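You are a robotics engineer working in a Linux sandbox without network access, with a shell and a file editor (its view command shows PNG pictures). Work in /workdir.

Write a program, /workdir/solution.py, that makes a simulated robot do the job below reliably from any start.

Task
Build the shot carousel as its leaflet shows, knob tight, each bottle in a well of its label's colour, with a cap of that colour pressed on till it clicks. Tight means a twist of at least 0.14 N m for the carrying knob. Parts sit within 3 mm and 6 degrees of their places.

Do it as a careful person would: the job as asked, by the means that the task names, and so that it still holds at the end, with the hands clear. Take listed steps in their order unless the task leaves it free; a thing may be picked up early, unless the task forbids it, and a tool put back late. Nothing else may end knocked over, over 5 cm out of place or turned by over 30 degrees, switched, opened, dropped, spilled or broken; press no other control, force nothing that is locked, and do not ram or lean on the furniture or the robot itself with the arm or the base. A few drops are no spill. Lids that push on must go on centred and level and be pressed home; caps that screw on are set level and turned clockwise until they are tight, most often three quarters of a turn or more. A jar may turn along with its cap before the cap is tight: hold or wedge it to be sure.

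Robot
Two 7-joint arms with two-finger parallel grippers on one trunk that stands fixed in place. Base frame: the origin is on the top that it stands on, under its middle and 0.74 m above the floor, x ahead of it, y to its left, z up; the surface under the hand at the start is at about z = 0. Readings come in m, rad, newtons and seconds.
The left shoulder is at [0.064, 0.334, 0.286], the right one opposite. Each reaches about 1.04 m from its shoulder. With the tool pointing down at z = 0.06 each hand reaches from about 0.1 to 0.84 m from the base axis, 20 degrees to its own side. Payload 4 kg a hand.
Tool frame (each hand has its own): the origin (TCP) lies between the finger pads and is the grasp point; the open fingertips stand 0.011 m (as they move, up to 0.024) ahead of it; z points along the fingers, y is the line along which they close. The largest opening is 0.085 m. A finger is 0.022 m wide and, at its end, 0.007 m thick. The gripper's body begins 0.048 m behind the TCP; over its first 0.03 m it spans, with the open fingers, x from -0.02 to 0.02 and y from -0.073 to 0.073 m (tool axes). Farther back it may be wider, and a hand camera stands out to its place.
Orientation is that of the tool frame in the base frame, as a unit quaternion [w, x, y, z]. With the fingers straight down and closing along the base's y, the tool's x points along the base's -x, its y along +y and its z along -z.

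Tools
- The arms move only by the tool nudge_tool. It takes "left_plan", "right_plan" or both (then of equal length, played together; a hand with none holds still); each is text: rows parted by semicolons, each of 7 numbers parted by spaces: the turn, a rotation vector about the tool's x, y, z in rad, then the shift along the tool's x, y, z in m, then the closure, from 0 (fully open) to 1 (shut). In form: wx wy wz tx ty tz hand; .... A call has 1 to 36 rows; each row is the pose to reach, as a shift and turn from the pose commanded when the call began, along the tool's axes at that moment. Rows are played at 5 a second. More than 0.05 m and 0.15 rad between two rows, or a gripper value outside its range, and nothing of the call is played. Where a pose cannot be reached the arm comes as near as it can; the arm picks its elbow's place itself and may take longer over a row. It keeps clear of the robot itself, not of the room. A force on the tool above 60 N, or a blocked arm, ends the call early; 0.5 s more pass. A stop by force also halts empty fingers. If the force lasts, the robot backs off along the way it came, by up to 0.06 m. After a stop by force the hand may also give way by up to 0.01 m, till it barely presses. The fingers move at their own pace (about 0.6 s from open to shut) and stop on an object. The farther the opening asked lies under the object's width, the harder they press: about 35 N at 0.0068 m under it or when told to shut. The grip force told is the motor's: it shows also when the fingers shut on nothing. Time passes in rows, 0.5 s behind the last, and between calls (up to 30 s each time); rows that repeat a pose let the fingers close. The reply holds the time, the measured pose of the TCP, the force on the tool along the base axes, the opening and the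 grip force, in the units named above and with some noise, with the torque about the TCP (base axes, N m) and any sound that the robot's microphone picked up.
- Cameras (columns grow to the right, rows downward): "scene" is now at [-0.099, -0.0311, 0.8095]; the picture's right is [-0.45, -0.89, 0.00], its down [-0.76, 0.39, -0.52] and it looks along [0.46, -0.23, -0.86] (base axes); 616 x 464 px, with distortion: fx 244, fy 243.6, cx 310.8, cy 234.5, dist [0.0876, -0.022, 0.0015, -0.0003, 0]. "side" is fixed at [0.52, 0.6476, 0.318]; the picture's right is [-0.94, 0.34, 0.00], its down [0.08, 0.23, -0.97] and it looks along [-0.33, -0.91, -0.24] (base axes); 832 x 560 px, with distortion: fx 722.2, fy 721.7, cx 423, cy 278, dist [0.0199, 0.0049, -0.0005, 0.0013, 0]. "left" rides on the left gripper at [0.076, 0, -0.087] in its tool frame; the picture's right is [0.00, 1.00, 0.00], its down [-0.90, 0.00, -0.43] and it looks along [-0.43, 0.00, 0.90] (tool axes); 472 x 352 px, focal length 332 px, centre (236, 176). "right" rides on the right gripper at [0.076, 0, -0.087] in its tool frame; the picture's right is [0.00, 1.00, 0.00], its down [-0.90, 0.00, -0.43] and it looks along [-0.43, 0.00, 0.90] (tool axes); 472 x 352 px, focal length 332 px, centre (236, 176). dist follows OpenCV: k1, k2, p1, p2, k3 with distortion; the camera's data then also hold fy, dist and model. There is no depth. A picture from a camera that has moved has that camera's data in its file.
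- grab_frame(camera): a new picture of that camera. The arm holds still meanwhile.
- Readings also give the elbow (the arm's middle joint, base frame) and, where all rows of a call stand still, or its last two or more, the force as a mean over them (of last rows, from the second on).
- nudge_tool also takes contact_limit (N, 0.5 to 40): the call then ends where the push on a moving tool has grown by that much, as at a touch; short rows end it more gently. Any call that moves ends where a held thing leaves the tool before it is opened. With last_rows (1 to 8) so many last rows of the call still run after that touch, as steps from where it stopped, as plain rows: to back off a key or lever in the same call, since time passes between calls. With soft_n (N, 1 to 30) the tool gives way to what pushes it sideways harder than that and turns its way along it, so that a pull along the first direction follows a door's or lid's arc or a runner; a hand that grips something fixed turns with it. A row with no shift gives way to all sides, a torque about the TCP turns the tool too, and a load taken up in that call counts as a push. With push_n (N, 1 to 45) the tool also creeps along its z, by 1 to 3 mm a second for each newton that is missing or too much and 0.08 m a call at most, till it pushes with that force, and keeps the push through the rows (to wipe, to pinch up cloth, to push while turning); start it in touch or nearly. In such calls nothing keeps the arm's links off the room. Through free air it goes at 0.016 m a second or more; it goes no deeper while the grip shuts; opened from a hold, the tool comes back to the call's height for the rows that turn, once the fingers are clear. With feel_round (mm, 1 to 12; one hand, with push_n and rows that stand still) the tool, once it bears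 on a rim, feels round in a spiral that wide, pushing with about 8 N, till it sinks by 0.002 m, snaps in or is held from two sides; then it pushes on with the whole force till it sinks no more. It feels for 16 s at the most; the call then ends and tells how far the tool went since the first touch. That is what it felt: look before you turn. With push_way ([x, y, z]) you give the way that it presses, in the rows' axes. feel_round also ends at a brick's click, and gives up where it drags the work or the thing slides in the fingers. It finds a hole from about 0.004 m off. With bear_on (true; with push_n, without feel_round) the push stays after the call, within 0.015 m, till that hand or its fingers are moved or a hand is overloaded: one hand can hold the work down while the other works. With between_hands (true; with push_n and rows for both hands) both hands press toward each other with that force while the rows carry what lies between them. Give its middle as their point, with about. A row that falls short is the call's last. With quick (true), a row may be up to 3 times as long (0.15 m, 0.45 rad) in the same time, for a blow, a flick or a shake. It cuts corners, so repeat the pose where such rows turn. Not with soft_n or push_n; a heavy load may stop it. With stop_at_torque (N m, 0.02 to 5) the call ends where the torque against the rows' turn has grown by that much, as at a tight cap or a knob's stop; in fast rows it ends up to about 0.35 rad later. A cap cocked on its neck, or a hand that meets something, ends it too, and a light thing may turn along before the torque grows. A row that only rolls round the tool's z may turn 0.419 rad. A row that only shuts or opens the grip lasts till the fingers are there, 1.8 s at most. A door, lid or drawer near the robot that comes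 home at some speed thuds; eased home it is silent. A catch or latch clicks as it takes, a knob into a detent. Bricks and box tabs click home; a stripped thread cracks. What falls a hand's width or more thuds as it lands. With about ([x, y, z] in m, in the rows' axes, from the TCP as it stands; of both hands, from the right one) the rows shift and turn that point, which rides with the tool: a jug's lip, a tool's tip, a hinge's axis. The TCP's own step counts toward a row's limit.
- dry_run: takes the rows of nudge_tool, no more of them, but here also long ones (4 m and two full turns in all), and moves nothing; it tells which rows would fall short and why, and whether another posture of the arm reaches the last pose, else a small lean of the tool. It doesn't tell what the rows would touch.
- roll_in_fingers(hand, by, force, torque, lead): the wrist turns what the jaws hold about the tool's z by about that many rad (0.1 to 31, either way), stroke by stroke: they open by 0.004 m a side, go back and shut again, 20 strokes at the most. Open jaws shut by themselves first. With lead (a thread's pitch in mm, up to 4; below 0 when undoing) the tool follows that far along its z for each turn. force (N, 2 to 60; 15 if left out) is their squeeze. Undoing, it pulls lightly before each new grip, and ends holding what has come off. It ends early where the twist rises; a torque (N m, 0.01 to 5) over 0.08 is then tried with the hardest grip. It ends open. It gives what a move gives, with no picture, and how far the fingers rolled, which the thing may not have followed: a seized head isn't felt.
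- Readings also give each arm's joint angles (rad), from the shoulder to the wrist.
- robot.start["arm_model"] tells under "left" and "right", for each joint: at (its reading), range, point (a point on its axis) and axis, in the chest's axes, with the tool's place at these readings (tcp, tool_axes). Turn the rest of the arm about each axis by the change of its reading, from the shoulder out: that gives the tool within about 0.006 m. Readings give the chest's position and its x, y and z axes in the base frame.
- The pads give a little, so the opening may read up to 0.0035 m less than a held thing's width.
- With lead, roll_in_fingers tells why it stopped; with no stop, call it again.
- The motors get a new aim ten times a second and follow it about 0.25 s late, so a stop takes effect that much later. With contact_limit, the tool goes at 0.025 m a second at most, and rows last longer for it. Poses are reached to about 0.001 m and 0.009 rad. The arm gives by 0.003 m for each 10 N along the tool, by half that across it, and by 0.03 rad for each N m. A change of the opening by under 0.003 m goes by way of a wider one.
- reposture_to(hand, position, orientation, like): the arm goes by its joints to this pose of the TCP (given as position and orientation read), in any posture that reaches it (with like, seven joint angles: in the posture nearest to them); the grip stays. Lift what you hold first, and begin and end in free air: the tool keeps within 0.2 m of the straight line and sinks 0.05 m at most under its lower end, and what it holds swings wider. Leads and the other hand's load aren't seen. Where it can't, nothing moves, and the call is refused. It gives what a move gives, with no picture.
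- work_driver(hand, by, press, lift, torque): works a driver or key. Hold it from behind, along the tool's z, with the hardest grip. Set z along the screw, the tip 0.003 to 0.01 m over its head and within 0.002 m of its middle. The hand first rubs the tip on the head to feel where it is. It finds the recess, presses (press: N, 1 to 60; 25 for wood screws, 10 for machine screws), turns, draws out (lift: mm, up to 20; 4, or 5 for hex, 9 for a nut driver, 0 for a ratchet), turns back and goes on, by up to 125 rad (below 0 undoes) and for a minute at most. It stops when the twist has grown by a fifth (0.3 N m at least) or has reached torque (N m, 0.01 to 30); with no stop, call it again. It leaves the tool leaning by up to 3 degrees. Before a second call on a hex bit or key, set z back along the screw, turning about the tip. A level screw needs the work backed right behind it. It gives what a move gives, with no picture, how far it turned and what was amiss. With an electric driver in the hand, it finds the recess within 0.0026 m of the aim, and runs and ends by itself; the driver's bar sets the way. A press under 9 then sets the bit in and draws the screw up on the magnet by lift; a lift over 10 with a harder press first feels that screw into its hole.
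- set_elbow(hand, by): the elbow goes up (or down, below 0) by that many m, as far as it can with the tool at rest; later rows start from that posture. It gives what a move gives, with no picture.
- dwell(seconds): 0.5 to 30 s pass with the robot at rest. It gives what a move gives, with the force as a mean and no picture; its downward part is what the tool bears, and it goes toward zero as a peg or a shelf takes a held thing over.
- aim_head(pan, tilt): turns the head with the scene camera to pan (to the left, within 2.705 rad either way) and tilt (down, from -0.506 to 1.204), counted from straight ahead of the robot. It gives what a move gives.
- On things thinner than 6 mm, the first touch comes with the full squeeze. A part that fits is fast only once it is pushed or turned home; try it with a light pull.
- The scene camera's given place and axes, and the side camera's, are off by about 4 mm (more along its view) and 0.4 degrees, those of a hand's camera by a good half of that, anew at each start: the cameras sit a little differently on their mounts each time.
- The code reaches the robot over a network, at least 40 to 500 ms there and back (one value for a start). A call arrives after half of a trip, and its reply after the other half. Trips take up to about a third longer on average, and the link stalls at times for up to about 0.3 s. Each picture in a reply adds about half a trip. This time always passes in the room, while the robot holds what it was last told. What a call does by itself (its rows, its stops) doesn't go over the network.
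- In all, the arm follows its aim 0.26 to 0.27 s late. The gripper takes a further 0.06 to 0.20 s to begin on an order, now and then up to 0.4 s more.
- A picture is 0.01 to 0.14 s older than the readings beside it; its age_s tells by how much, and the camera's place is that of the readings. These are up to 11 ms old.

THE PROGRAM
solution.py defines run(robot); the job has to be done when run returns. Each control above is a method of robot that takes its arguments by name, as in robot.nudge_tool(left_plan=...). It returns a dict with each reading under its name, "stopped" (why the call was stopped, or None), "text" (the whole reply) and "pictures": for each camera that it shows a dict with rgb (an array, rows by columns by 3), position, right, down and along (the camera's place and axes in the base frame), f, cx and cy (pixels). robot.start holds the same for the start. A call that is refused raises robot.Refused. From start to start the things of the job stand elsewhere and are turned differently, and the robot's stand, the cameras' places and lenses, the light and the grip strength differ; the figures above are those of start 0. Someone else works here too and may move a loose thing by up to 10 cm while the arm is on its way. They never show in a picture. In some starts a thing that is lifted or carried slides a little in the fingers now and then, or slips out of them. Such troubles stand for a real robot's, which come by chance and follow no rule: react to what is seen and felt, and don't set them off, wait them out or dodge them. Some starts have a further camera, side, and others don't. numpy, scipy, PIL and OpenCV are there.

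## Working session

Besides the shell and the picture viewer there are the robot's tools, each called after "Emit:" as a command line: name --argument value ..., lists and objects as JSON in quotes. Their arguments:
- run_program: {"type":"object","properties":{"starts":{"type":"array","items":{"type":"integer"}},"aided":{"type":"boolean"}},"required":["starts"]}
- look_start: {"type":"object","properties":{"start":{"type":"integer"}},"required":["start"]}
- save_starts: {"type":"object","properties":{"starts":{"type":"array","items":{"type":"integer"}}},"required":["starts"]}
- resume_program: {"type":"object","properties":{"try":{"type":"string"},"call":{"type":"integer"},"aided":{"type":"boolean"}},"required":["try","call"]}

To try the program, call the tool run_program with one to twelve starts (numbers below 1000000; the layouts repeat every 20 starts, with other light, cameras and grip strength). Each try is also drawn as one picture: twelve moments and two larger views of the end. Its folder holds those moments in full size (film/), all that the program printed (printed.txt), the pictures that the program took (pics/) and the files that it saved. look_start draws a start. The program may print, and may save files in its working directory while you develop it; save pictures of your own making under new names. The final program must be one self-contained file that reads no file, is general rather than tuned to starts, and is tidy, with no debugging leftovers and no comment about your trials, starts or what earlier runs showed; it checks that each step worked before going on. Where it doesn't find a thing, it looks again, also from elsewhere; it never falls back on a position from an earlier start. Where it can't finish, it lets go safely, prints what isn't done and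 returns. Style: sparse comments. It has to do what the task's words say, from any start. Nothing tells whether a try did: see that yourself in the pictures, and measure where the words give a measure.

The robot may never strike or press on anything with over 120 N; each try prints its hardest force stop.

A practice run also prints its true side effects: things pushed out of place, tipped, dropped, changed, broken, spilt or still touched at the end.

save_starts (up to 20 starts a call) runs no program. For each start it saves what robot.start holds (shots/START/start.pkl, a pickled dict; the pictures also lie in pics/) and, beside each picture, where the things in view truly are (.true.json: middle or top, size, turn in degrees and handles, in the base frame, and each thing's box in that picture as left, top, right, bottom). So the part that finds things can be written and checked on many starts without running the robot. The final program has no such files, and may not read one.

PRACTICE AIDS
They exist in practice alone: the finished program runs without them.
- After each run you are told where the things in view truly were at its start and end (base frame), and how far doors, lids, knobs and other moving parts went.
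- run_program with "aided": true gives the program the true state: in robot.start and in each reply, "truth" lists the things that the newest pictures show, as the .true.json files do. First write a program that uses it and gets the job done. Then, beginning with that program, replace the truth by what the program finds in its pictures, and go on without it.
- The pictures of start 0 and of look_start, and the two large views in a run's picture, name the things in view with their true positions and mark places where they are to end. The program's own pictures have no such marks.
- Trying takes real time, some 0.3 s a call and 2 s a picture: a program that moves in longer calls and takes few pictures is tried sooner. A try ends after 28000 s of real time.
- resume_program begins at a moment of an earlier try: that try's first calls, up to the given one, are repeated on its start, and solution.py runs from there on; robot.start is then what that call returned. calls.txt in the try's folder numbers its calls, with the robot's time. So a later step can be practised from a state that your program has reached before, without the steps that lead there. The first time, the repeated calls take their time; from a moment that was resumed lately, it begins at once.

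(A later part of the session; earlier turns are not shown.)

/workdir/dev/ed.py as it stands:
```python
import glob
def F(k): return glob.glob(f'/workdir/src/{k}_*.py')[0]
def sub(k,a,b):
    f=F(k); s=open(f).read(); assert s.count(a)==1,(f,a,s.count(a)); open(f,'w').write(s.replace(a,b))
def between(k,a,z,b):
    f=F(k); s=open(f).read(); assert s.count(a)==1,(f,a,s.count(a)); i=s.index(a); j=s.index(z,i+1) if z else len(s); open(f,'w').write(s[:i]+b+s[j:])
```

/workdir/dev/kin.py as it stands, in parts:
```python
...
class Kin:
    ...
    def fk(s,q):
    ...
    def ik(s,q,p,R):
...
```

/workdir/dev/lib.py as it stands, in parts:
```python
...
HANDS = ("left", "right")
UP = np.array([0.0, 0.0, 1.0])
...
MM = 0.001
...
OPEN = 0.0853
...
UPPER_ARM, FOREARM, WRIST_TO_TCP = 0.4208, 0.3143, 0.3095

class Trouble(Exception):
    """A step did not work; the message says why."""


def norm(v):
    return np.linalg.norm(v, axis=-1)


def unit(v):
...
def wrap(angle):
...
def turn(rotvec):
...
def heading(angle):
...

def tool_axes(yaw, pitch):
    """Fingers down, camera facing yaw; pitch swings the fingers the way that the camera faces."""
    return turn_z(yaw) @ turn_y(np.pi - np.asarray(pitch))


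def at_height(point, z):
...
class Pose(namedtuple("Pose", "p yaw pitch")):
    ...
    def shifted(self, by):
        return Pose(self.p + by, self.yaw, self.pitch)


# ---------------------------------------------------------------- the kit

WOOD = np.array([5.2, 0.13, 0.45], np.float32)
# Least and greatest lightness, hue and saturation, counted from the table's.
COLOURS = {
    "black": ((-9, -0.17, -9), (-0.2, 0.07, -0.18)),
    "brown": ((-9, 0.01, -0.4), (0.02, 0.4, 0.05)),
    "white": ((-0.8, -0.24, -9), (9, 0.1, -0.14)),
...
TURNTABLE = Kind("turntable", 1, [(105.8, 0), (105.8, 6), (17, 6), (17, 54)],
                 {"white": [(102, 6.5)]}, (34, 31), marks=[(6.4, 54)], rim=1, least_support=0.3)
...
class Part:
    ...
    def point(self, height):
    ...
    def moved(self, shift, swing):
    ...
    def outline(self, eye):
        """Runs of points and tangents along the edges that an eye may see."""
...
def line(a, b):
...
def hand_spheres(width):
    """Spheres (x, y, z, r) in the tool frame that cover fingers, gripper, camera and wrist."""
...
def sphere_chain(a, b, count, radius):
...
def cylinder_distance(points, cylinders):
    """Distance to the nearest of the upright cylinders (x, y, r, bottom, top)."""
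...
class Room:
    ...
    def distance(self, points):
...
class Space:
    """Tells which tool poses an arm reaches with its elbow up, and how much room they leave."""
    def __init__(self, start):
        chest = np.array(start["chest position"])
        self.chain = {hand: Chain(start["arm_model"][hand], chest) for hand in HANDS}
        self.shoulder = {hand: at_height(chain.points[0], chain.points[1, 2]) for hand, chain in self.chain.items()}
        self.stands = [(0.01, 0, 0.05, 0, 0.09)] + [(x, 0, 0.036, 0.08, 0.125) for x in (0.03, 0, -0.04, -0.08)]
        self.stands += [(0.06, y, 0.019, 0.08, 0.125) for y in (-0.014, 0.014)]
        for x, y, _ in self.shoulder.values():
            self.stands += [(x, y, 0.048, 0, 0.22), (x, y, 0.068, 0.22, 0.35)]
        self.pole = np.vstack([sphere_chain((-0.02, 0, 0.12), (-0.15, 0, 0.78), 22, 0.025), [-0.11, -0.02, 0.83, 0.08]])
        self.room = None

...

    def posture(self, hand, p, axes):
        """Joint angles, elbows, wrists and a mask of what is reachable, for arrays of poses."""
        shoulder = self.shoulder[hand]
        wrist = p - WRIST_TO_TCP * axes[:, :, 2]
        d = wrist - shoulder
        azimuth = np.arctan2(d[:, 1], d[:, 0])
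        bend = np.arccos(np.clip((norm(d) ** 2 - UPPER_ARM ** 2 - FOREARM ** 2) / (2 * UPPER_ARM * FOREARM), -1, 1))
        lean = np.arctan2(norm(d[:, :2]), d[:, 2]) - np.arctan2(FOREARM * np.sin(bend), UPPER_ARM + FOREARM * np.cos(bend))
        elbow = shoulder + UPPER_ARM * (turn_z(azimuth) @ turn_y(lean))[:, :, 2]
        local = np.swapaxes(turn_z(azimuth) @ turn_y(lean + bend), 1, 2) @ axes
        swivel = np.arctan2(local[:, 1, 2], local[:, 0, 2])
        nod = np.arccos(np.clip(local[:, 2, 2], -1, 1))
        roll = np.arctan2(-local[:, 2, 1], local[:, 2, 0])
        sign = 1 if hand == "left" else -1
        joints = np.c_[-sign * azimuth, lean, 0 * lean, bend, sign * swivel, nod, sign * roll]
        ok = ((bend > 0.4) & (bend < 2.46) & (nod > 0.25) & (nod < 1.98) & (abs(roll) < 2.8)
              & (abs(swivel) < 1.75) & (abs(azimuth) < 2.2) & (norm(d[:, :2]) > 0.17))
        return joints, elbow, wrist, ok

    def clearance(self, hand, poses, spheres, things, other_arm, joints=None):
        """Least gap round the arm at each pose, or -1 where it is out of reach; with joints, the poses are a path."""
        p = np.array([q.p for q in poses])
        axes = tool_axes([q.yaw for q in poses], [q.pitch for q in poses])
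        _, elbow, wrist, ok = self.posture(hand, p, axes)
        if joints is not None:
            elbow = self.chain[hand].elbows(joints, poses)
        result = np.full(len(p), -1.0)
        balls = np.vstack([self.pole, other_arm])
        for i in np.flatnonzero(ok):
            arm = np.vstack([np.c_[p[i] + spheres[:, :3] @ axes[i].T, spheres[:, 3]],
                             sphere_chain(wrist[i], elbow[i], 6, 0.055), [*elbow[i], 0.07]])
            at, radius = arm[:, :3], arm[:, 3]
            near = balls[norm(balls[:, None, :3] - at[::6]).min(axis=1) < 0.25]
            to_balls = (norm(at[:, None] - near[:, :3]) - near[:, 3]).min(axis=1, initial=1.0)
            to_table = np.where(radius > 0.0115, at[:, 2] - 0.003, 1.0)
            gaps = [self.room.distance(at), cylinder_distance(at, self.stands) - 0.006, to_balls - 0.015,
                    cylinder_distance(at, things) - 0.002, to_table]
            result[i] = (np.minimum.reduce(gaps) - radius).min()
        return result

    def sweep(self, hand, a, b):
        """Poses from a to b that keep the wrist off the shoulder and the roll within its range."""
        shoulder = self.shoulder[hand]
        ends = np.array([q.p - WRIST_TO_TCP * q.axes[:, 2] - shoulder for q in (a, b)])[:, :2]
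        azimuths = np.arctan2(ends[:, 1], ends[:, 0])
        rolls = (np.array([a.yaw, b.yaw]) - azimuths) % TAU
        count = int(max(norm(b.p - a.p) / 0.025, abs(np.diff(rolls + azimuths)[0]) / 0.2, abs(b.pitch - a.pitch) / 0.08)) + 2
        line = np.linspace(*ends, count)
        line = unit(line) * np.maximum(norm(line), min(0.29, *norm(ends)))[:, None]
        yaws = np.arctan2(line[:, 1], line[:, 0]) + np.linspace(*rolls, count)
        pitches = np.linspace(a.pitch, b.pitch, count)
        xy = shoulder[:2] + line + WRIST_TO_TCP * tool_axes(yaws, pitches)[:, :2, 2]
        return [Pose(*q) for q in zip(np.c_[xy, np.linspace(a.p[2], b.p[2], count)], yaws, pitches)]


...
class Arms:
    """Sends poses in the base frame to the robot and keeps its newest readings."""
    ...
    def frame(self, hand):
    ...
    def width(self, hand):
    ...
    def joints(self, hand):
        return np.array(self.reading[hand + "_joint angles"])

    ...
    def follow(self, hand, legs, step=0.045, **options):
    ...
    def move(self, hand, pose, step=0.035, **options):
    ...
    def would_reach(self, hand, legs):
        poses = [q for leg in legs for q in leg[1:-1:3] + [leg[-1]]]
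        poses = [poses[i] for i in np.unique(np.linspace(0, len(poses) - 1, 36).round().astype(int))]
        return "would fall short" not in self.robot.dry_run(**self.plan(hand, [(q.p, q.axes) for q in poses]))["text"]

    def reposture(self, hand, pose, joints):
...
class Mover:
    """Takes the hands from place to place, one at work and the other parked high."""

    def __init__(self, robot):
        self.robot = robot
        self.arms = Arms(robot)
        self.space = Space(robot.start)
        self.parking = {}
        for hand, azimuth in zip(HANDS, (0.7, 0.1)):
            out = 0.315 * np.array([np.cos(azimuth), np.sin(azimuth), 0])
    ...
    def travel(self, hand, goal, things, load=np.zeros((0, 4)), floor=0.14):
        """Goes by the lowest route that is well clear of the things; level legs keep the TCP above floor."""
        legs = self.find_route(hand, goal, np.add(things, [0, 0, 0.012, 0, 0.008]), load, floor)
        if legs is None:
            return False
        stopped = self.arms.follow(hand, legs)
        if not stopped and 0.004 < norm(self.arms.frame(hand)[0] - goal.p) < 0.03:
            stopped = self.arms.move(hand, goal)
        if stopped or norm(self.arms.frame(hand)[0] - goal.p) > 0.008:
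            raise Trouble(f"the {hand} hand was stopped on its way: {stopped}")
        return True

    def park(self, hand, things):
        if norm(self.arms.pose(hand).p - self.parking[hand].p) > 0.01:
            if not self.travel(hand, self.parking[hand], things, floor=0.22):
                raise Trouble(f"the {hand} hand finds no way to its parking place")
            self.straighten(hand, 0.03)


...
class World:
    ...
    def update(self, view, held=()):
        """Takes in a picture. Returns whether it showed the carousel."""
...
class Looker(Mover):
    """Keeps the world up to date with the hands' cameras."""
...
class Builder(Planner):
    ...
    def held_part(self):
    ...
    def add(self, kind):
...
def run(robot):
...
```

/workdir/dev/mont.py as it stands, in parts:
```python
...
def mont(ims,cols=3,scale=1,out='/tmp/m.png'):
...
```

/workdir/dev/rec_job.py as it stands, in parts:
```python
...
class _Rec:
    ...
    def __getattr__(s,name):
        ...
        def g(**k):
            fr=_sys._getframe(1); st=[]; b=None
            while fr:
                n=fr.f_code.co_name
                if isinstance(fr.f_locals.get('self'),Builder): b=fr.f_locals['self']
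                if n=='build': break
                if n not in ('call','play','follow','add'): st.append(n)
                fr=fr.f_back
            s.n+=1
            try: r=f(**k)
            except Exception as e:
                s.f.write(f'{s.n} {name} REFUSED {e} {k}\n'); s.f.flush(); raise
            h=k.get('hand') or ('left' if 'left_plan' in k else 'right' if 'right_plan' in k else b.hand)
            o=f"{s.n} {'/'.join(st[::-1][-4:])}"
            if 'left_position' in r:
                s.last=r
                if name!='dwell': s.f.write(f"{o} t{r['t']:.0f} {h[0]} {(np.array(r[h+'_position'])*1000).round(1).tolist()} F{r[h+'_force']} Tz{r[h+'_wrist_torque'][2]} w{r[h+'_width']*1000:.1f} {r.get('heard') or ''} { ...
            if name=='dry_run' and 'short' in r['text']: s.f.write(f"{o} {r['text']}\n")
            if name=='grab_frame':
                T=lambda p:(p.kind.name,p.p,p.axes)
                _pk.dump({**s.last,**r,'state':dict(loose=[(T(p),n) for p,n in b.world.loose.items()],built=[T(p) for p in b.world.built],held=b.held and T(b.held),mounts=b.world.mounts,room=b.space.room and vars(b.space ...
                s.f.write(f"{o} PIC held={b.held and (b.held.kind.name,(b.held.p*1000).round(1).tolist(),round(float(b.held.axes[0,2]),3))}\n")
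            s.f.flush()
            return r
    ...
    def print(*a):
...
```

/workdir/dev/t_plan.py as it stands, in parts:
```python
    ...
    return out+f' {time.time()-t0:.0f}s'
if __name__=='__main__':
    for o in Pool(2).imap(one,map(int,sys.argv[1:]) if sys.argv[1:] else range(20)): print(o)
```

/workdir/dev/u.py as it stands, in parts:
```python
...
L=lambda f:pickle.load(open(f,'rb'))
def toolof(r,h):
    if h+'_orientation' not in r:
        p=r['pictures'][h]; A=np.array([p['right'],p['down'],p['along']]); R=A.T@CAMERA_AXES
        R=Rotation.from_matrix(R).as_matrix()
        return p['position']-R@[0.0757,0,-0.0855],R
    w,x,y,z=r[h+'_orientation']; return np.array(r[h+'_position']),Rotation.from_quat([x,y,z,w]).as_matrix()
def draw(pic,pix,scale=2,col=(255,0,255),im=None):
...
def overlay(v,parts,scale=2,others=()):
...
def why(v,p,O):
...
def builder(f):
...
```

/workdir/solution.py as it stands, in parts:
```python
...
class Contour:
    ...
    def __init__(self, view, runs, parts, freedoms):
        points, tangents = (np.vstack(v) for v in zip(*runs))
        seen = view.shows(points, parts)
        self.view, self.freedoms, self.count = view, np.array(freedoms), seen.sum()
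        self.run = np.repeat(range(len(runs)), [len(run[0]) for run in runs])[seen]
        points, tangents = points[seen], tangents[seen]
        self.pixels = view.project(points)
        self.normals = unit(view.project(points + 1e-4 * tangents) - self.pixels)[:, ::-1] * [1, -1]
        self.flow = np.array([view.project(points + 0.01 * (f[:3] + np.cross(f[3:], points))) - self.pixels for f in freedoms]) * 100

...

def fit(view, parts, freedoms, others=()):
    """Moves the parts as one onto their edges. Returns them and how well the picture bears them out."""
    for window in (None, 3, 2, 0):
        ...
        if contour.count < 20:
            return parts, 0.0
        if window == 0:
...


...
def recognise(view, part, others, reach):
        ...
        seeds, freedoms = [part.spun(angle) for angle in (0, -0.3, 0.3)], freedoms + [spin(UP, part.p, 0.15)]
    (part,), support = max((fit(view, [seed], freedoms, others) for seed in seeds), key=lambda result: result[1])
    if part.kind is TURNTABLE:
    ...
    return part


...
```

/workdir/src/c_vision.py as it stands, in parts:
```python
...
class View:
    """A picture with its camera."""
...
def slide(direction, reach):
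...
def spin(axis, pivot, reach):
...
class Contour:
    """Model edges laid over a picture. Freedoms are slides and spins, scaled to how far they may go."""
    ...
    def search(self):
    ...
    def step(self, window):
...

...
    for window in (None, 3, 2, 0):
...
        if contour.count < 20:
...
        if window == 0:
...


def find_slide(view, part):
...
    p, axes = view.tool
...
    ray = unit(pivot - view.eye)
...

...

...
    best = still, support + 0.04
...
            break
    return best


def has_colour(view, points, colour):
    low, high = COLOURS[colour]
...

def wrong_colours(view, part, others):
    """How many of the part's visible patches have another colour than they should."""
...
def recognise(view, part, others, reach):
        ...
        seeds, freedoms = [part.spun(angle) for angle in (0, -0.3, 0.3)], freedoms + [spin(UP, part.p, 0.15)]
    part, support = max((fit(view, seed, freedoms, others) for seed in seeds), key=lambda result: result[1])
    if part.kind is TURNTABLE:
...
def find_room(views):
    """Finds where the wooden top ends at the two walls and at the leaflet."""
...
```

View /tmp/m.png

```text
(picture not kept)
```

```bash
cd /workdir; PYTHONPATH=dev python3 - <<'E'
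from ed import *
sub('c','''def has_colour(view, points, colour):''','''def find_slide(view, part):
    """Where a held part sits between the pads now, and how well the picture bears that out."""
    p, axes = view.tool
    pivot, hinge = p + 0.015 * axes[:, 2], axes[:, 1]
    ray = unit(pivot - view.eye)
    across = np.cross(hinge, ray)

    def fitted(seed, *freedoms):
        own_spin = [spin(seed.axes[:, 2], seed.p, 0.12)] * (seed.kind is TURNTABLE)
        return fit(view, seed, [*freedoms, *own_spin])

    still, support = fitted(part, slide(across, 0.7 * MM), slide(hinge, MM), slide(ray, MM))
    best = still, support + 0.04
    for tilt in (0, -0.2, 0.2, -0.4, 0.4):
        swing = turn(tilt * hinge)
        for drop in np.arange(-3, 14, 4) * MM:
            seed = still.moved(pivot - swing @ pivot - drop * UP, swing)
            seed, _ = fitted(seed, slide(across, 0.005), spin(hinge, pivot, 0.12), slide(ray, 0.002))
            result = fitted(seed, slide(across, MM), spin(hinge, pivot, 0.03), slide(ray, 0.002), slide(hinge, 0.7 * MM))
            best = max(best, result, key=lambda result: result[1])
        if best[1] > part.kind.least_support + 0.05:
            break
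    return best


def has_colour(view, points, colour):''')
between('c','def fit(view, parts','def find_slide','''def fit(view, part, freedoms, others=()):
    """Moves the part onto its edges. Returns it and how well the picture bears it out."""
    for window in (None, 3, 2, 0):
        contour = Contour(view, part.outline(view.eye), [part, *others], freedoms)
        if contour.count < 20:
            return part, 0.0
        if window == 0:
            return part, contour.support()
        part = part.moved(*(contour.step(window) if window else contour.search()))


''')
sub('c','(part,), support = max((fit(view, [seed], freedoms, others)','part, support = max((fit(view, seed, freedoms, others)')
sub('c','''        self.run = np.repeat(range(len(runs)), [len(run[0]) for run in runs])[seen]\n''','')
E
sed -i 's/(q,),s=fit(v,\[p\],/q,s=fit(v,p,/' dev/u.py
cat > dev/t_slide.py <<'E'
from u import *
from multiprocessing import Pool
def one(f):
    if not L(f)['state']['held']: return
    b=builder(f); view=b.view; t0=time.time()
    part, (p, axes) = b.held_part(), view.tool
    q,s=find_slide(view,part)
    g=part.kind.grip_height+.008; d=(q.point(g)-part.point(g))@axes*1000; t=Rotation.from_matrix(q.axes@part.axes.T).as_rotvec()@axes[:,1]
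    w=wrong_colours(view,q,[])
    if norm(d)>2 or abs(t)>.02 or s<part.kind.least_support+.05 or w: return f'{f[5:-4]} {part.kind.name[:8]:8} {s:.2f} {d.round(1)} {t:.3f} {time.time()-t0:.1f}s {L(f)["state"]["where"].split()[1][:8]} {why(view,q,[])[0].split("sight")[1] if w else ""}',cv2.resize(overlay(view,[q],3)[330:930,460:960],(300,360),interpolation=cv2.INTER_AREA)
R=[r for r in Pool(2).map(one,sorted(glob.glob(f'runs/{sys.argv[1]}/g*.pkl'))) if r]
for r in R: print(r[0]); cv2.putText(r[1],r[0][9:19],(2,14),0,.5,(255,0,0),1)
mont([r[1] for r in R][:24],6)
E
dev/py dev/t_slide.py '01[45]_*'
```

```text
014_start2/g0087 bearing  0.64 [-1.4 -0.2  1.7] 0.000 0.0s hover/lo 
014_start2/g0130 sleeve   0.49 [-0.6 -0.2  0.4] -0.000 0.0s hover/lo  1.00
015_start20/g0149 sleeve   0.57 [0.2 0.5 0.8] 0.000 0.0s hover/lo  1.00 pale:[-0.33  0.03 -0.09]
015_start20/g0235 ginger b 0.57 [ 1.5 -0.4 -1.8] 0.000 0.1s move_asi 
015_start23/g0190 sleeve   0.54 [0.4 0.8 0. ] -0.000 0.0s hover/lo  1.00 pale:[-0.26  0.04 -0.08]
015_start23/g0196 sleeve   0.55 [ 0.4  0.9 -0. ] -0.000 0.0s insert/l  1.00 pale:[-0.27  0.04 -0.08]
015_start23/g0288 ginger b 0.58 [-0.9  0.9  4.6] -0.008 0.1s hover/lo 
015_start23/g0297 ginger b 0.51 [-1.   0.8  4.8] 0.008 0.1s insert/l 
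015_start23/g0301 ginger b 0.54 [-0.7  1.2  3.6] 0.019 0.1s insert/l 
015_start23/g0305 ginger b 0.51 [-1.1  1.2  2.7] 0.021 0.1s insert/l 
015_start23/g0309 ginger b 0.52 [-0.7  0.7  1.6] 0.020 0.1s insert/l 
015_start23/g0316 ginger b 0.62 [-0.9 -0.4  3.4] -0.034 0.1s recover/ 
015_start23/g0355 ginger b 0.59 [-0.1  1.2 -1.3] -0.000 0.1s hover/lo  1.00 yellow:[-0.3   0.02  0.31]
015_start23/g0390 turmeric 0.51 [-0.8  0.7 -3.1] -0.003 0.1s hover/lo 
015_start23/g0539 orange c 0.46 [-0.7  0.6 -0.9] 0.000 0.2s insert/l 
015_start23/g0565 orange c 0.55 [-1.4  0.4 -2. ] 0.010 0.2s hover/lo 
015_start23/g0570 orange c 0.56 [ 2.6 -0.5 -0.7] -0.045 0.0s recover/ 
015_start26/g0239 ginger b 0.62 [ 0.3 -0.1 -1.1] -0.000 0.1s hover/lo  1.00 yellow:[-0.41  0.21  0.41] green:[-0.64  0.43  0.47]
015_start27/g0138 sleeve   0.53 [-3.4 -1.   1.2] 0.013 0.0s hover/lo  1.00 pale:[-0.31  0.06 -0.11]
015_start27/g0146 sleeve   0.51 [-3.7 -1.3  1.3] 0.017 0.0s insert/l  1.00 pale:[-0.31  0.05 -0.11]
015_start27/g0257 ginger b 0.54 [-1.3 -0.7 -2. ] -0.004 0.1s hover/lo  1.00 yellow:[-0.25 -0.01  0.29]
015_start27/g0362 turmeric 0.50 [-1.  -1.5 -1.1] -0.000 0.1s hover/lo 
015_start28/g0140 turntabl 0.40 [-1.1  1.1  0.5] 0.256 1.4s hover/lo  0.59 white:[-0.03 -0.13  0.09]
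015_start28/g0145 turntabl 0.43 [-0.8  0.8  1.1] -0.036 0.5s insert/l 
015_start28/g0149 turntabl 0.19 [-7.8  1.3  0.7] -0.564 2.3s insert/l  0.55 white:[ 0.   -0.01  0.  ] green well:[-0.13 -0.08  0.03] green well:[-0.07 -0.08 -0.01]
015_start28/g0153 turntabl 0.21 [-5.4 -0.   0.7] -0.555 2.2s insert/l  0.55 white:[-0.01  0.01  0.  ] green well:[-0.16 -0.08  0.02]
015_start28/g0157 turntabl 0.18 [-7.2 -0.3  4.3] -0.558 2.2s insert/l  0.55 white:[-0.01 -0.    0.  ] green well:[-0.11 -0.09  0.01]
015_start28/g0164 turntabl 0.19 [-9.   0.8  7.7] -0.555 2.4s recover/  0.54 white:[ 0.13 -0.09 -0.03]
015_start28/g0219 orange c 0.60 [-2.1  0.9 -0.4] 0.013 0.0s move_asi 
015_start28/g0240 turntabl 0.43 [-0.4 -0.2 -0.1] 0.000 0.6s insert/l  0.56 green well:[ 0.05 -0.04 -0.22]
015_start28/g0258 sleeve   0.47 [0.3 0.  9.4] -0.020 0.0s hover/lo  1.00 pale:[-0.61  0.1   0.03]
015_start28/g0265 sleeve   0.47 [ 0.9 -0.4 -0.8] -0.028 0.2s insert/l  1.00 pale:[-0.6   0.1   0.02]
015_start28/g0352 ginger b 0.59 [ 1.3 -0.9 -1.3] -0.000 0.1s hover/lo 
015_start28/g0370 ginger b 0.58 [ 2.2 -0.4 -0.3] 0.007 0.1s hover/lo 
015_start28/g0405 turmeric 0.58 [ 1.6 -0.7 -1.3] -0.000 0.1s hover/lo 
```

```bash
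cd /workdir; PYTHONPATH=dev python3 - <<'E'
from ed import *
between('d','    def clearance(self','    def sweep(self','''    def gaps(self, p, axes, elbows, spheres, things, other_arm):
        """Least gap round the arm for each tool place and elbow."""
        balls, result = np.vstack([self.pole, other_arm]), []
        for tcp, tool, elbow in zip(p, axes, elbows):
            arm = np.vstack([np.c_[tcp + spheres[:, :3] @ tool.T, spheres[:, 3]],
                             sphere_chain(tcp - WRIST_TO_TCP * tool[:, 2], elbow, 6, 0.055), [*elbow, 0.07]])
            at, radius = arm[:, :3], arm[:, 3]
            near = balls[norm(balls[:, None, :3] - at[::6]).min(axis=1) < 0.25]
            to_balls = (norm(at[:, None] - near[:, :3]) - near[:, 3]).min(axis=1, initial=1.0)
            to_table = np.where(radius > 0.0115, at[:, 2] - 0.003, 1.0)
            gaps = [self.room.distance(at), cylinder_distance(at, self.stands) - 0.006, to_balls - 0.015,
                    cylinder_distance(at, things) - 0.002, to_table]
            result.append((np.minimum.reduce(gaps) - radius).min())
        return np.array(result)

    def clearance(self, hand, poses, spheres, things, other_arm, joints=None):
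        """Least gap at each pose, or -1 where it is out of reach; with joints, the poses are a path from there."""
        p, axes = frames(poses)
        _, elbows, _, ok = self.posture(hand, poses)
        if joints is not None:
            elbows = self.chain[hand].elbows(joints, poses)
        result = np.full(len(p), -1.0)
        result[ok] = self.gaps(p[ok], axes[ok], elbows[ok], spheres, things, other_arm)
        return result

    def swing_clearance(self, hand, joints, new_joints, spheres, things, other_arm):
        points, _, axes = map(np.array, zip(*map(self.chain[hand].place, np.linspace(joints, new_joints, 30))))
        return self.gaps(points[:, -1], axes, points[:, 3], spheres, things, other_arm)

    def wrist_offset(self, hand, pose):
        return (pose.p - WRIST_TO_TCP * pose.axes[:, 2] - self.shoulder[hand])[:2]

    def roll(self, hand, pose):
        """How far the tool is turned anticlockwise from the middle of its range."""
        return wrap(pose.yaw - bearing(self.wrist_offset(hand, pose)) - np.pi)

    def effort(self, hand, here, pose):
        roll = self.roll(hand, pose)
        return 30 * norm(pose.p - here.p) + 3 * abs(roll - self.roll(hand, here)) + 2 * roll ** 2

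''')
between('d','    def sweep(self','        count = int','''    def sweep(self, hand, a, b):
        """Poses from a to b that keep the wrist off the shoulder and the roll within its range."""
        shoulder = self.shoulder[hand]
        ends = np.array([self.wrist_offset(hand, q) for q in (a, b)])
        rolls = np.array([self.roll(hand, q) for q in (a, b)]) + np.pi
''')
sub('d','np.diff(rolls + azimuths)','np.diff(rolls + bearing(ends))')
sub('d','yaws = np.arctan2(line[:, 1], line[:, 0]) +','yaws = bearing(line) +')
sub('d','''    def posture(self, hand, p, axes):
        """Joint angles, elbows, wrists and a mask of what is reachable, for arrays of poses."""
        shoulder = self.shoulder[hand]
''','''    def posture(self, hand, poses):
        """Joint angles, elbows, wrists and a mask of what is reachable."""
        shoulder, (p, axes) = self.shoulder[hand], frames(poses)
''')
sub('d','azimuth = np.arctan2(d[:, 1], d[:, 0])','azimuth = bearing(d)')
sub('a','''def tool_axes(''','''def bearing(v):
    return np.arctan2(v[..., 1], v[..., 0])


def tool_axes(''')
sub('a','''        return Pose(self.p + by, self.yaw, self.pitch)

''','''        return Pose(self.p + by, self.yaw, self.pitch)

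    def raised_to(self, z):
        return self.shifted(max(z - self.p[2], 0) * UP)


def frames(poses):
    return np.array([q.p for q in poses]), tool_axes([q.yaw for q in poses], [q.pitch for q in poses])

''')
sub('a','''class Trouble(Exception):
    """A step did not work; the message says why."""
''','''class Trouble(Exception):
    """A step did not work, but may at another try."""


class Impasse(Exception):
    """The job cannot go on."""
''')
E
cat > src/f_moves.py <<'E'
def passable(gaps):
    """Whether a way is clear, but for the tight spots that it leaves or ends in."""
    at_ends = np.minimum(np.maximum.accumulate(gaps), np.maximum.accumulate(gaps[::-1])[::-1])
    return gaps[-1] > -0.02 and (gaps > np.minimum(at_ends, 0) - 3 * MM).all()


class Mover:
    """Takes the hands from place to place, one at work and the other parked high."""

    def __init__(self, robot):
        self.robot = robot
        self.arms = Arms(robot)
        self.space = Space(robot.start)
        self.parking = {hand: Pose(at_height(self.space.shoulder[hand] + 0.315 * heading(azimuth), 0.44), azimuth + np.pi, 0.0)
                        for hand, azimuth in zip(HANDS, (0.7, 0.1))}

    def other_arm(self, hand, parked=True):
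        other = HANDS[hand == "left"]
        pose = self.parking[other] if parked else self.arms.pose(other)
        _, (elbow,), (wrist,), _ = self.space.posture(other, [pose])
        return np.vstack([sphere_chain(self.space.shoulder[other] + 0.08 * UP, elbow, 6, 0.065),
                          sphere_chain(elbow, wrist, 5, 0.06), sphere_chain(wrist, pose.p + 0.05 * UP, 5, 0.09)])

    def routes(self, hand, goal, heights):
        """Ways that rise, go across and sink: direct ones first, then detours."""
        here, shoulder = self.arms.pose(hand), self.space.shoulder[hand]
        outwards = [bearing(point - shoulder) for point in ((here.p + goal.p) / 2, np.array([0.33, 0, 0]))]
        for azimuth, z in product([None, *outwards], heights):
            detour = [] if azimuth is None else [Pose(at_height(shoulder + 0.38 * heading(azimuth), z), azimuth + np.pi, 0.0)]
            stops = [here] * int(z > here.p[2] + MM) + [here.raised_to(z), *detour, goal.raised_to(z)]
            stops += [goal] * int(z > goal.p[2] + MM)
            yield [self.space.sweep(hand, *pair) for pair in zip(stops, stops[1:])]

    def elbow_drift(self, hand, path):
        """How far from upright the elbow will stand at the end of the path."""
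        elbows = self.space.chain[hand].elbows(self.arms.joints(hand), path)
        return norm(elbows[-1] - self.space.posture(hand, path[-1:])[1][0])

    def find_route(self, hand, goal, setting, floor, most_drift):
        lowest = max(floor, min(self.arms.pose(hand).p[2], goal.p[2]))
        for legs in self.routes(hand, goal, lowest + np.array([0, 0.025, 0.05, 0.08, 0.11, 0.15, 0.2, 0.27])):
            path = list(chain(*legs))
            if all(passable(self.space.clearance(hand, path, *setting, joints)) for joints in (None, self.arms.joints(hand))):
                if self.elbow_drift(hand, path) > most_drift:
                    return None
                if self.arms.would_reach(hand, legs):
                    return legs
        return None

    def straighten(self, hand, goal, setting):
        """Stands the elbow upright again, going by the joints to a pose high on the way to the goal."""
        for legs in self.routes(hand, goal, (0.26, 0.35, 0.44)):
            poses = [q for q in chain(*legs) if q.p[2] > 0.255][::-3]
            postures, _, _, ok = self.space.posture(hand, poses)
            for i in np.flatnonzero(ok):
                gaps = self.space.swing_clearance(hand, self.arms.joints(hand), postures[i], *setting) - 0.008
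                if gaps[-1] > 0 and passable(gaps) and self.arms.reposture(hand, poses[i], postures[i]):
                    return

    def travel(self, hand, goal, things, load=np.zeros((0, 4)), floor=0.14):
        """Goes by the lowest route that is well clear of the things; level legs keep the TCP above floor."""
        spheres = np.vstack([hand_spheres(self.arms.width(hand)), load])
        setting = spheres, np.add(things, [0, 0, 0.012, 0, 0.008]), self.other_arm(hand, parked=False)
        twisted = abs(self.arms.joints(hand)[2]) > 1.5 and self.arms.joints(hand)[1] < 0
        legs = not twisted and self.find_route(hand, goal, setting, floor, 0.15)
        if not legs:
            self.straighten(hand, goal, setting)
            legs = self.find_route(hand, goal, setting, floor, np.inf)
        if not legs:
            return False
        stopped = self.arms.follow(hand, legs)
        if not stopped and 0.004 < norm(self.arms.frame(hand)[0] - goal.p) < 0.03:
            stopped = self.arms.move(hand, goal)
        if stopped or norm(self.arms.frame(hand)[0] - goal.p) > 0.008:
            raise Trouble(f"the {hand} hand was stopped on its way")
        return True

    def park(self, hand, things):
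        goal = self.parking[hand]
        if norm(self.arms.pose(hand).p - goal.p) > 0.01:
            if not self.travel(hand, goal, things, floor=0.22):
                raise Trouble(f"the {hand} hand finds no way to its parking place")
            if self.elbow_drift(hand, [goal]) > 0.03 or abs(self.arms.joints(hand)[2]) > 1.5:
                self.arms.reposture(hand, goal, self.space.posture(hand, [goal])[0][0])


E
cat > dev/t_park.py <<'E'
from u import *
from kin import Kin,Rot
from multiprocessing import Pool
class Refused(Exception): pass
class Fake:
    Refused=Refused
    def __init__(s,start):
        s.start=start; s.k={h:Kin(start['arm_model'][h]) for h in HANDS}; s.q={h:np.array(start[h+'_joint angles']) for h in HANDS}; s.log=[]; s.w={h:OPEN for h in HANDS}; s.t=0
    def read(s):
        r={'stopped':None}
        for h in HANDS:
            p,R,P,_=s.k[h].fk(s.q[h]); x,y,z,w=Rot.from_matrix(R).as_quat()
            r.update({h+'_position':p,h+'_orientation':[w,x,y,z],h+'_width':s.w[h],h+'_joint angles':s.q[h],h+'_elbow':P[3]})
        return r
    def rows(s,k):
        h='left' if 'left_plan' in k else 'right'; rows=np.array([r.split() for r in k[h+'_plan'].split(';')],float); K=s.k[h]; q=s.q[h]; p,R,_,_=K.fk(q); last=np.zeros(7); bad=False
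        for row in rows:
            for r in np.linspace(last,row,int(max(norm(row[:3]-last[:3])/.08,norm(row[3:6]-last[3:6])/.025))+2)[1:]:
                q,e=K.ik(q,p+R@r[3:6],R@turn(r[:3])); bad|=e>.004
            last=row
        return h,q,bad,rows
    def dry_run(s,**k):
        bad=s.rows(k)[2]; s.log+=['x']*int(bad); return {'text':'would fall short' if bad else ''}
    def nudge_tool(s,**k):
        h,s.q[h],bad,rows=s.rows(k); s.w[h]=OPEN*(1-rows[-1,6]); s.t+=.2*len(rows)+.8; s.log.append(f'{h[0]}{len(rows)}'); return s.read()
    def reposture_to(s,hand,position,orientation,like):
        w,x,y,z=orientation; K=s.k[hand]; q,e=K.ik(np.array(like),np.array(position),Rot.from_quat([x,y,z,w]).as_matrix())
        P=np.array([K.fk(j)[0] for j in np.linspace(s.q[hand],q,20)]); dev=norm(P-np.linspace(P[0],P[-1],20)).max()
        if e>.004 or dev>.2 or P[:,2].min()<min(P[0,2],P[-1,2])-.05: s.log.append('REFUSED'); raise Refused()
        s.q[hand]=q; s.t+=7; s.log.append(f'{hand[0].upper()}P{dev*100:.0f}'); return s.read()
def one(n):
    r=Fake(L(f'shots/{n}/start.pkl')); b=Mover(r); b.space.room=find_room([View(r.start['pictures']['scene'])]); t0=time.time()
    if not b.space.room: return f'{n} noroom'
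    try:
        for h in HANDS: b.park(h,Looker.ANYTHING)
    except Trouble as e: r.log.append(str(e))
    return f'{n} {time.time()-t0:.0f}s '+' '.join(r.log)
if __name__=='__main__':
    import os
    for o in Pool(2).imap(one,sorted(map(int,os.listdir('shots')))): print(o)
E
dev/py dev/t_park.py
```

```text
0 0s l31 r27
1 0s l31 r27 RP2
2 0s l31 r27
3 0s l31 r27
4 0s l31 r25
5 0s l31 r25
6 0s l31 RP7 r1
7 0s l31 r27
8 0s l31 r25
9 0s l31 r25
10 0s l31 r25
11 0s l31 r25
12 0s l31 r27
13 0s l31 r27
14 1s l31 x x r36 r7
15 0s l31 r27
16 0s l31 r25
17 0s l31 r27
18 0s l31 r27
19 0s l31 r25
900 0s l31 r27
901 0s l31 r27
902 0s l31 RP14 r1
903 0s l31 r27
904 0s l31 r25
905 0s l31 r25
906 0s l31 r27 RP2
907 0s l31 r27
908 0s l31 r25
909 0s l31 r25
910 0s l31 r25
911 0s l31 r25
912 0s l31 r27
913 0s l31 r27
914 0s l31 RP2 r1
915 0s l31 r27
916 0s l31 r27
917 0s l31 r27
918 0s l31 r27
919 0s l31 r25
```

```bash
cd /workdir; cat > /tmp/b.py <<'E'
from u import *
from t_park import Fake
for n in range(20):
    R=[find_room([View(L(f'shots/{m}/start.pkl')['pictures']['scene'])]) for m in (n,900+n)]
    s=L(f'shots/{900+n}/start.pkl'); b=Mover(Fake(s))
    print(n,*[np.round(list(vars(r).values())[:4],3) for r in R], n<10 and np.round(list(L(sorted(glob.glob(f'runs/015_start{20+n}/g*.pkl'))[-1])['state']['room'].values())[:4],3),[round(b.elbow_drift(h,[b.arms.pose(h)]).item(),2) for h in HANDS])
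for n in range(20,30):
  for f in (f'runs/015_start{n}/g0003.pkl',)+((sorted(glob.glob(f'runs/015_start{n}/g*.pkl'))[-1],) if n in (24,29) else ()):
    g=L(f); s={**L(f'shots/{n%20}/start.pkl'),**g}; r=Fake(s); b=Mover(r); b.space.room=find_room([View(L(f'runs/015_start{n}/g0003.pkl')['pictures']['scene'])])
    try:
        for h in HANDS: b.park(h,Looker.ANYTHING)
    except Trouble as e: r.log.append(str(e))
    print(n,r.log)
E
dev/py /tmp/b.py
```

```text
0 [-0.676  0.736  0.536 -0.288] [-0.684  0.74   0.54  -0.288] [-0.688  0.74   0.54  -0.284] [0.0, 0.02]Traceback (most recent call last):
  File "/tmp/b.py", line 6, in <module>
    print(n,*[np.round(list(vars(r).values())[:4],3) for r in R], n<10 and np.round(list(L(sorted(glob.glob(f'runs/015_start{20+n}/g*.pkl'))[-1])['state']['room'].values())[:4],3),[round(b.elbow_drift(h,[b.arms.pose(h)]).item(),2) for h in HANDS])
                                                                                         ^^^^^^^^^^^^^^^^^^^^^^^^^^^^^^^^^^^^^^^^^^^^^^^^^^^^^^^^^^^^^^^^^^^^^^^^^^^^^^^^
AttributeError: 'NoneType' object has no attribute 'values'
```

```bash
cd /workdir; sed -i 's/n<10 and np/n in (0,3,4,6,7,8,9) and np/' /tmp/b.py; dev/py /tmp/b.py
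```

```text
0 [-0.676  0.736  0.536 -0.288] [-0.684  0.74   0.54  -0.288] [-0.688  0.74   0.54  -0.284] [0.0, 0.02]
1 [-0.444  0.692  0.488 -0.1  ] [-0.44   0.684  0.484 -0.1  ] False [0.03, 0.06]
2 [-0.488  0.756  0.556 -0.144] [-0.496  0.748  0.544 -0.376] False [0.06, 0.3]
3 [-0.492  0.74   0.528 -0.128] [-0.492  0.74   0.524 -0.12 ] [-0.496  0.744  0.528 -0.124] [0.04, 0.1]
4 [-0.448  0.736  0.532 -0.12 ] [-0.44   0.736  0.54  -0.12 ] [-0.448  0.744  0.548 -0.124] [0.18, 0.07]
5 [-0.492  0.748  0.548 -0.104] [-0.48   0.728  0.536 -0.104] False [0.06, 0.13]
6 [-0.5    0.748  0.548 -0.16 ] [-0.492  0.74   0.54  -0.372] [-0.504  0.752  0.552 -0.16 ] [0.02, 0.33]
7 [-0.6    0.76   0.548 -0.256] [-0.6    0.736  0.532 -0.264] [-0.592  0.74   0.536 -0.26 ] [0.02, 0.09]
8 [-0.484  0.748  0.548 -0.144] [-0.5    0.748  0.54  -0.156] [-0.484  0.736  0.54  -0.148] [0.06, 0.12]
9 [-0.44   0.744  0.544 -0.1  ] [-0.448  0.736  0.536 -0.112] [-0.44   0.748  0.544 -0.104] [0.06, 0.06]
10 [-0.484  0.74   0.54  -0.144] [-0.488  0.752  0.548 -0.148] False [0.09, 0.13]
11 [-0.496  0.748  0.536 -0.132] [-0.492  0.74   0.524 -0.132] False [0.07, 0.12]
12 [-0.488  0.728  0.54  -0.136] [-0.484  0.744  0.548 -0.128] False [0.05, 0.13]
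13 [-0.544  0.748  0.532 -0.168] [-0.544  0.744  0.532 -0.176] False [0.04, 0.11]
14 [-0.436  0.684  0.492 -0.048] [-0.448  0.7    0.504 -0.052] False [0.06, 0.13]
15 [-0.892  0.736  0.54  -0.672] [-0.888  0.74   0.544 -0.68 ] False [0.03, 0.01]
16 [-0.44   0.696  0.468 -0.024] [-0.448  0.684  0.464 -0.032] False [0.03, 0.14]
17 [-0.596  0.76   0.556 -0.276] [-0.6    0.74   0.536 -0.272] False [0.0, 0.17]
18 [-0.696  0.744  0.54  -0.36 ] [-0.704  0.744  0.54  -0.356] False [0.03, 0.07]
19 [-0.452  0.692  0.5   -0.12 ] [-0.444  0.696  0.5   -0.112] False [0.06, 0.08]
20 ['l31', 'r27']
21 ['l31', 'RP4', 'r1']
22 ['l31', 'x', 'x', 'x', 'x', 'x', 'x', 'x', 'x', 'RP2', 'r1']
23 ['l31', 'r25']
24 ['l31', 'r25']
24 ['r32']
25 ['l31', 'x', 'x', 'x', 'x', 'x', 'x', 'x', 'x', 'RP1', 'r1']
26 ['l31', 'r27']
27 ['l31', 'r27']
28 ['l31', 'r25']
29 ['l31', 'r25']
29 ['RP6', 'r1']
```

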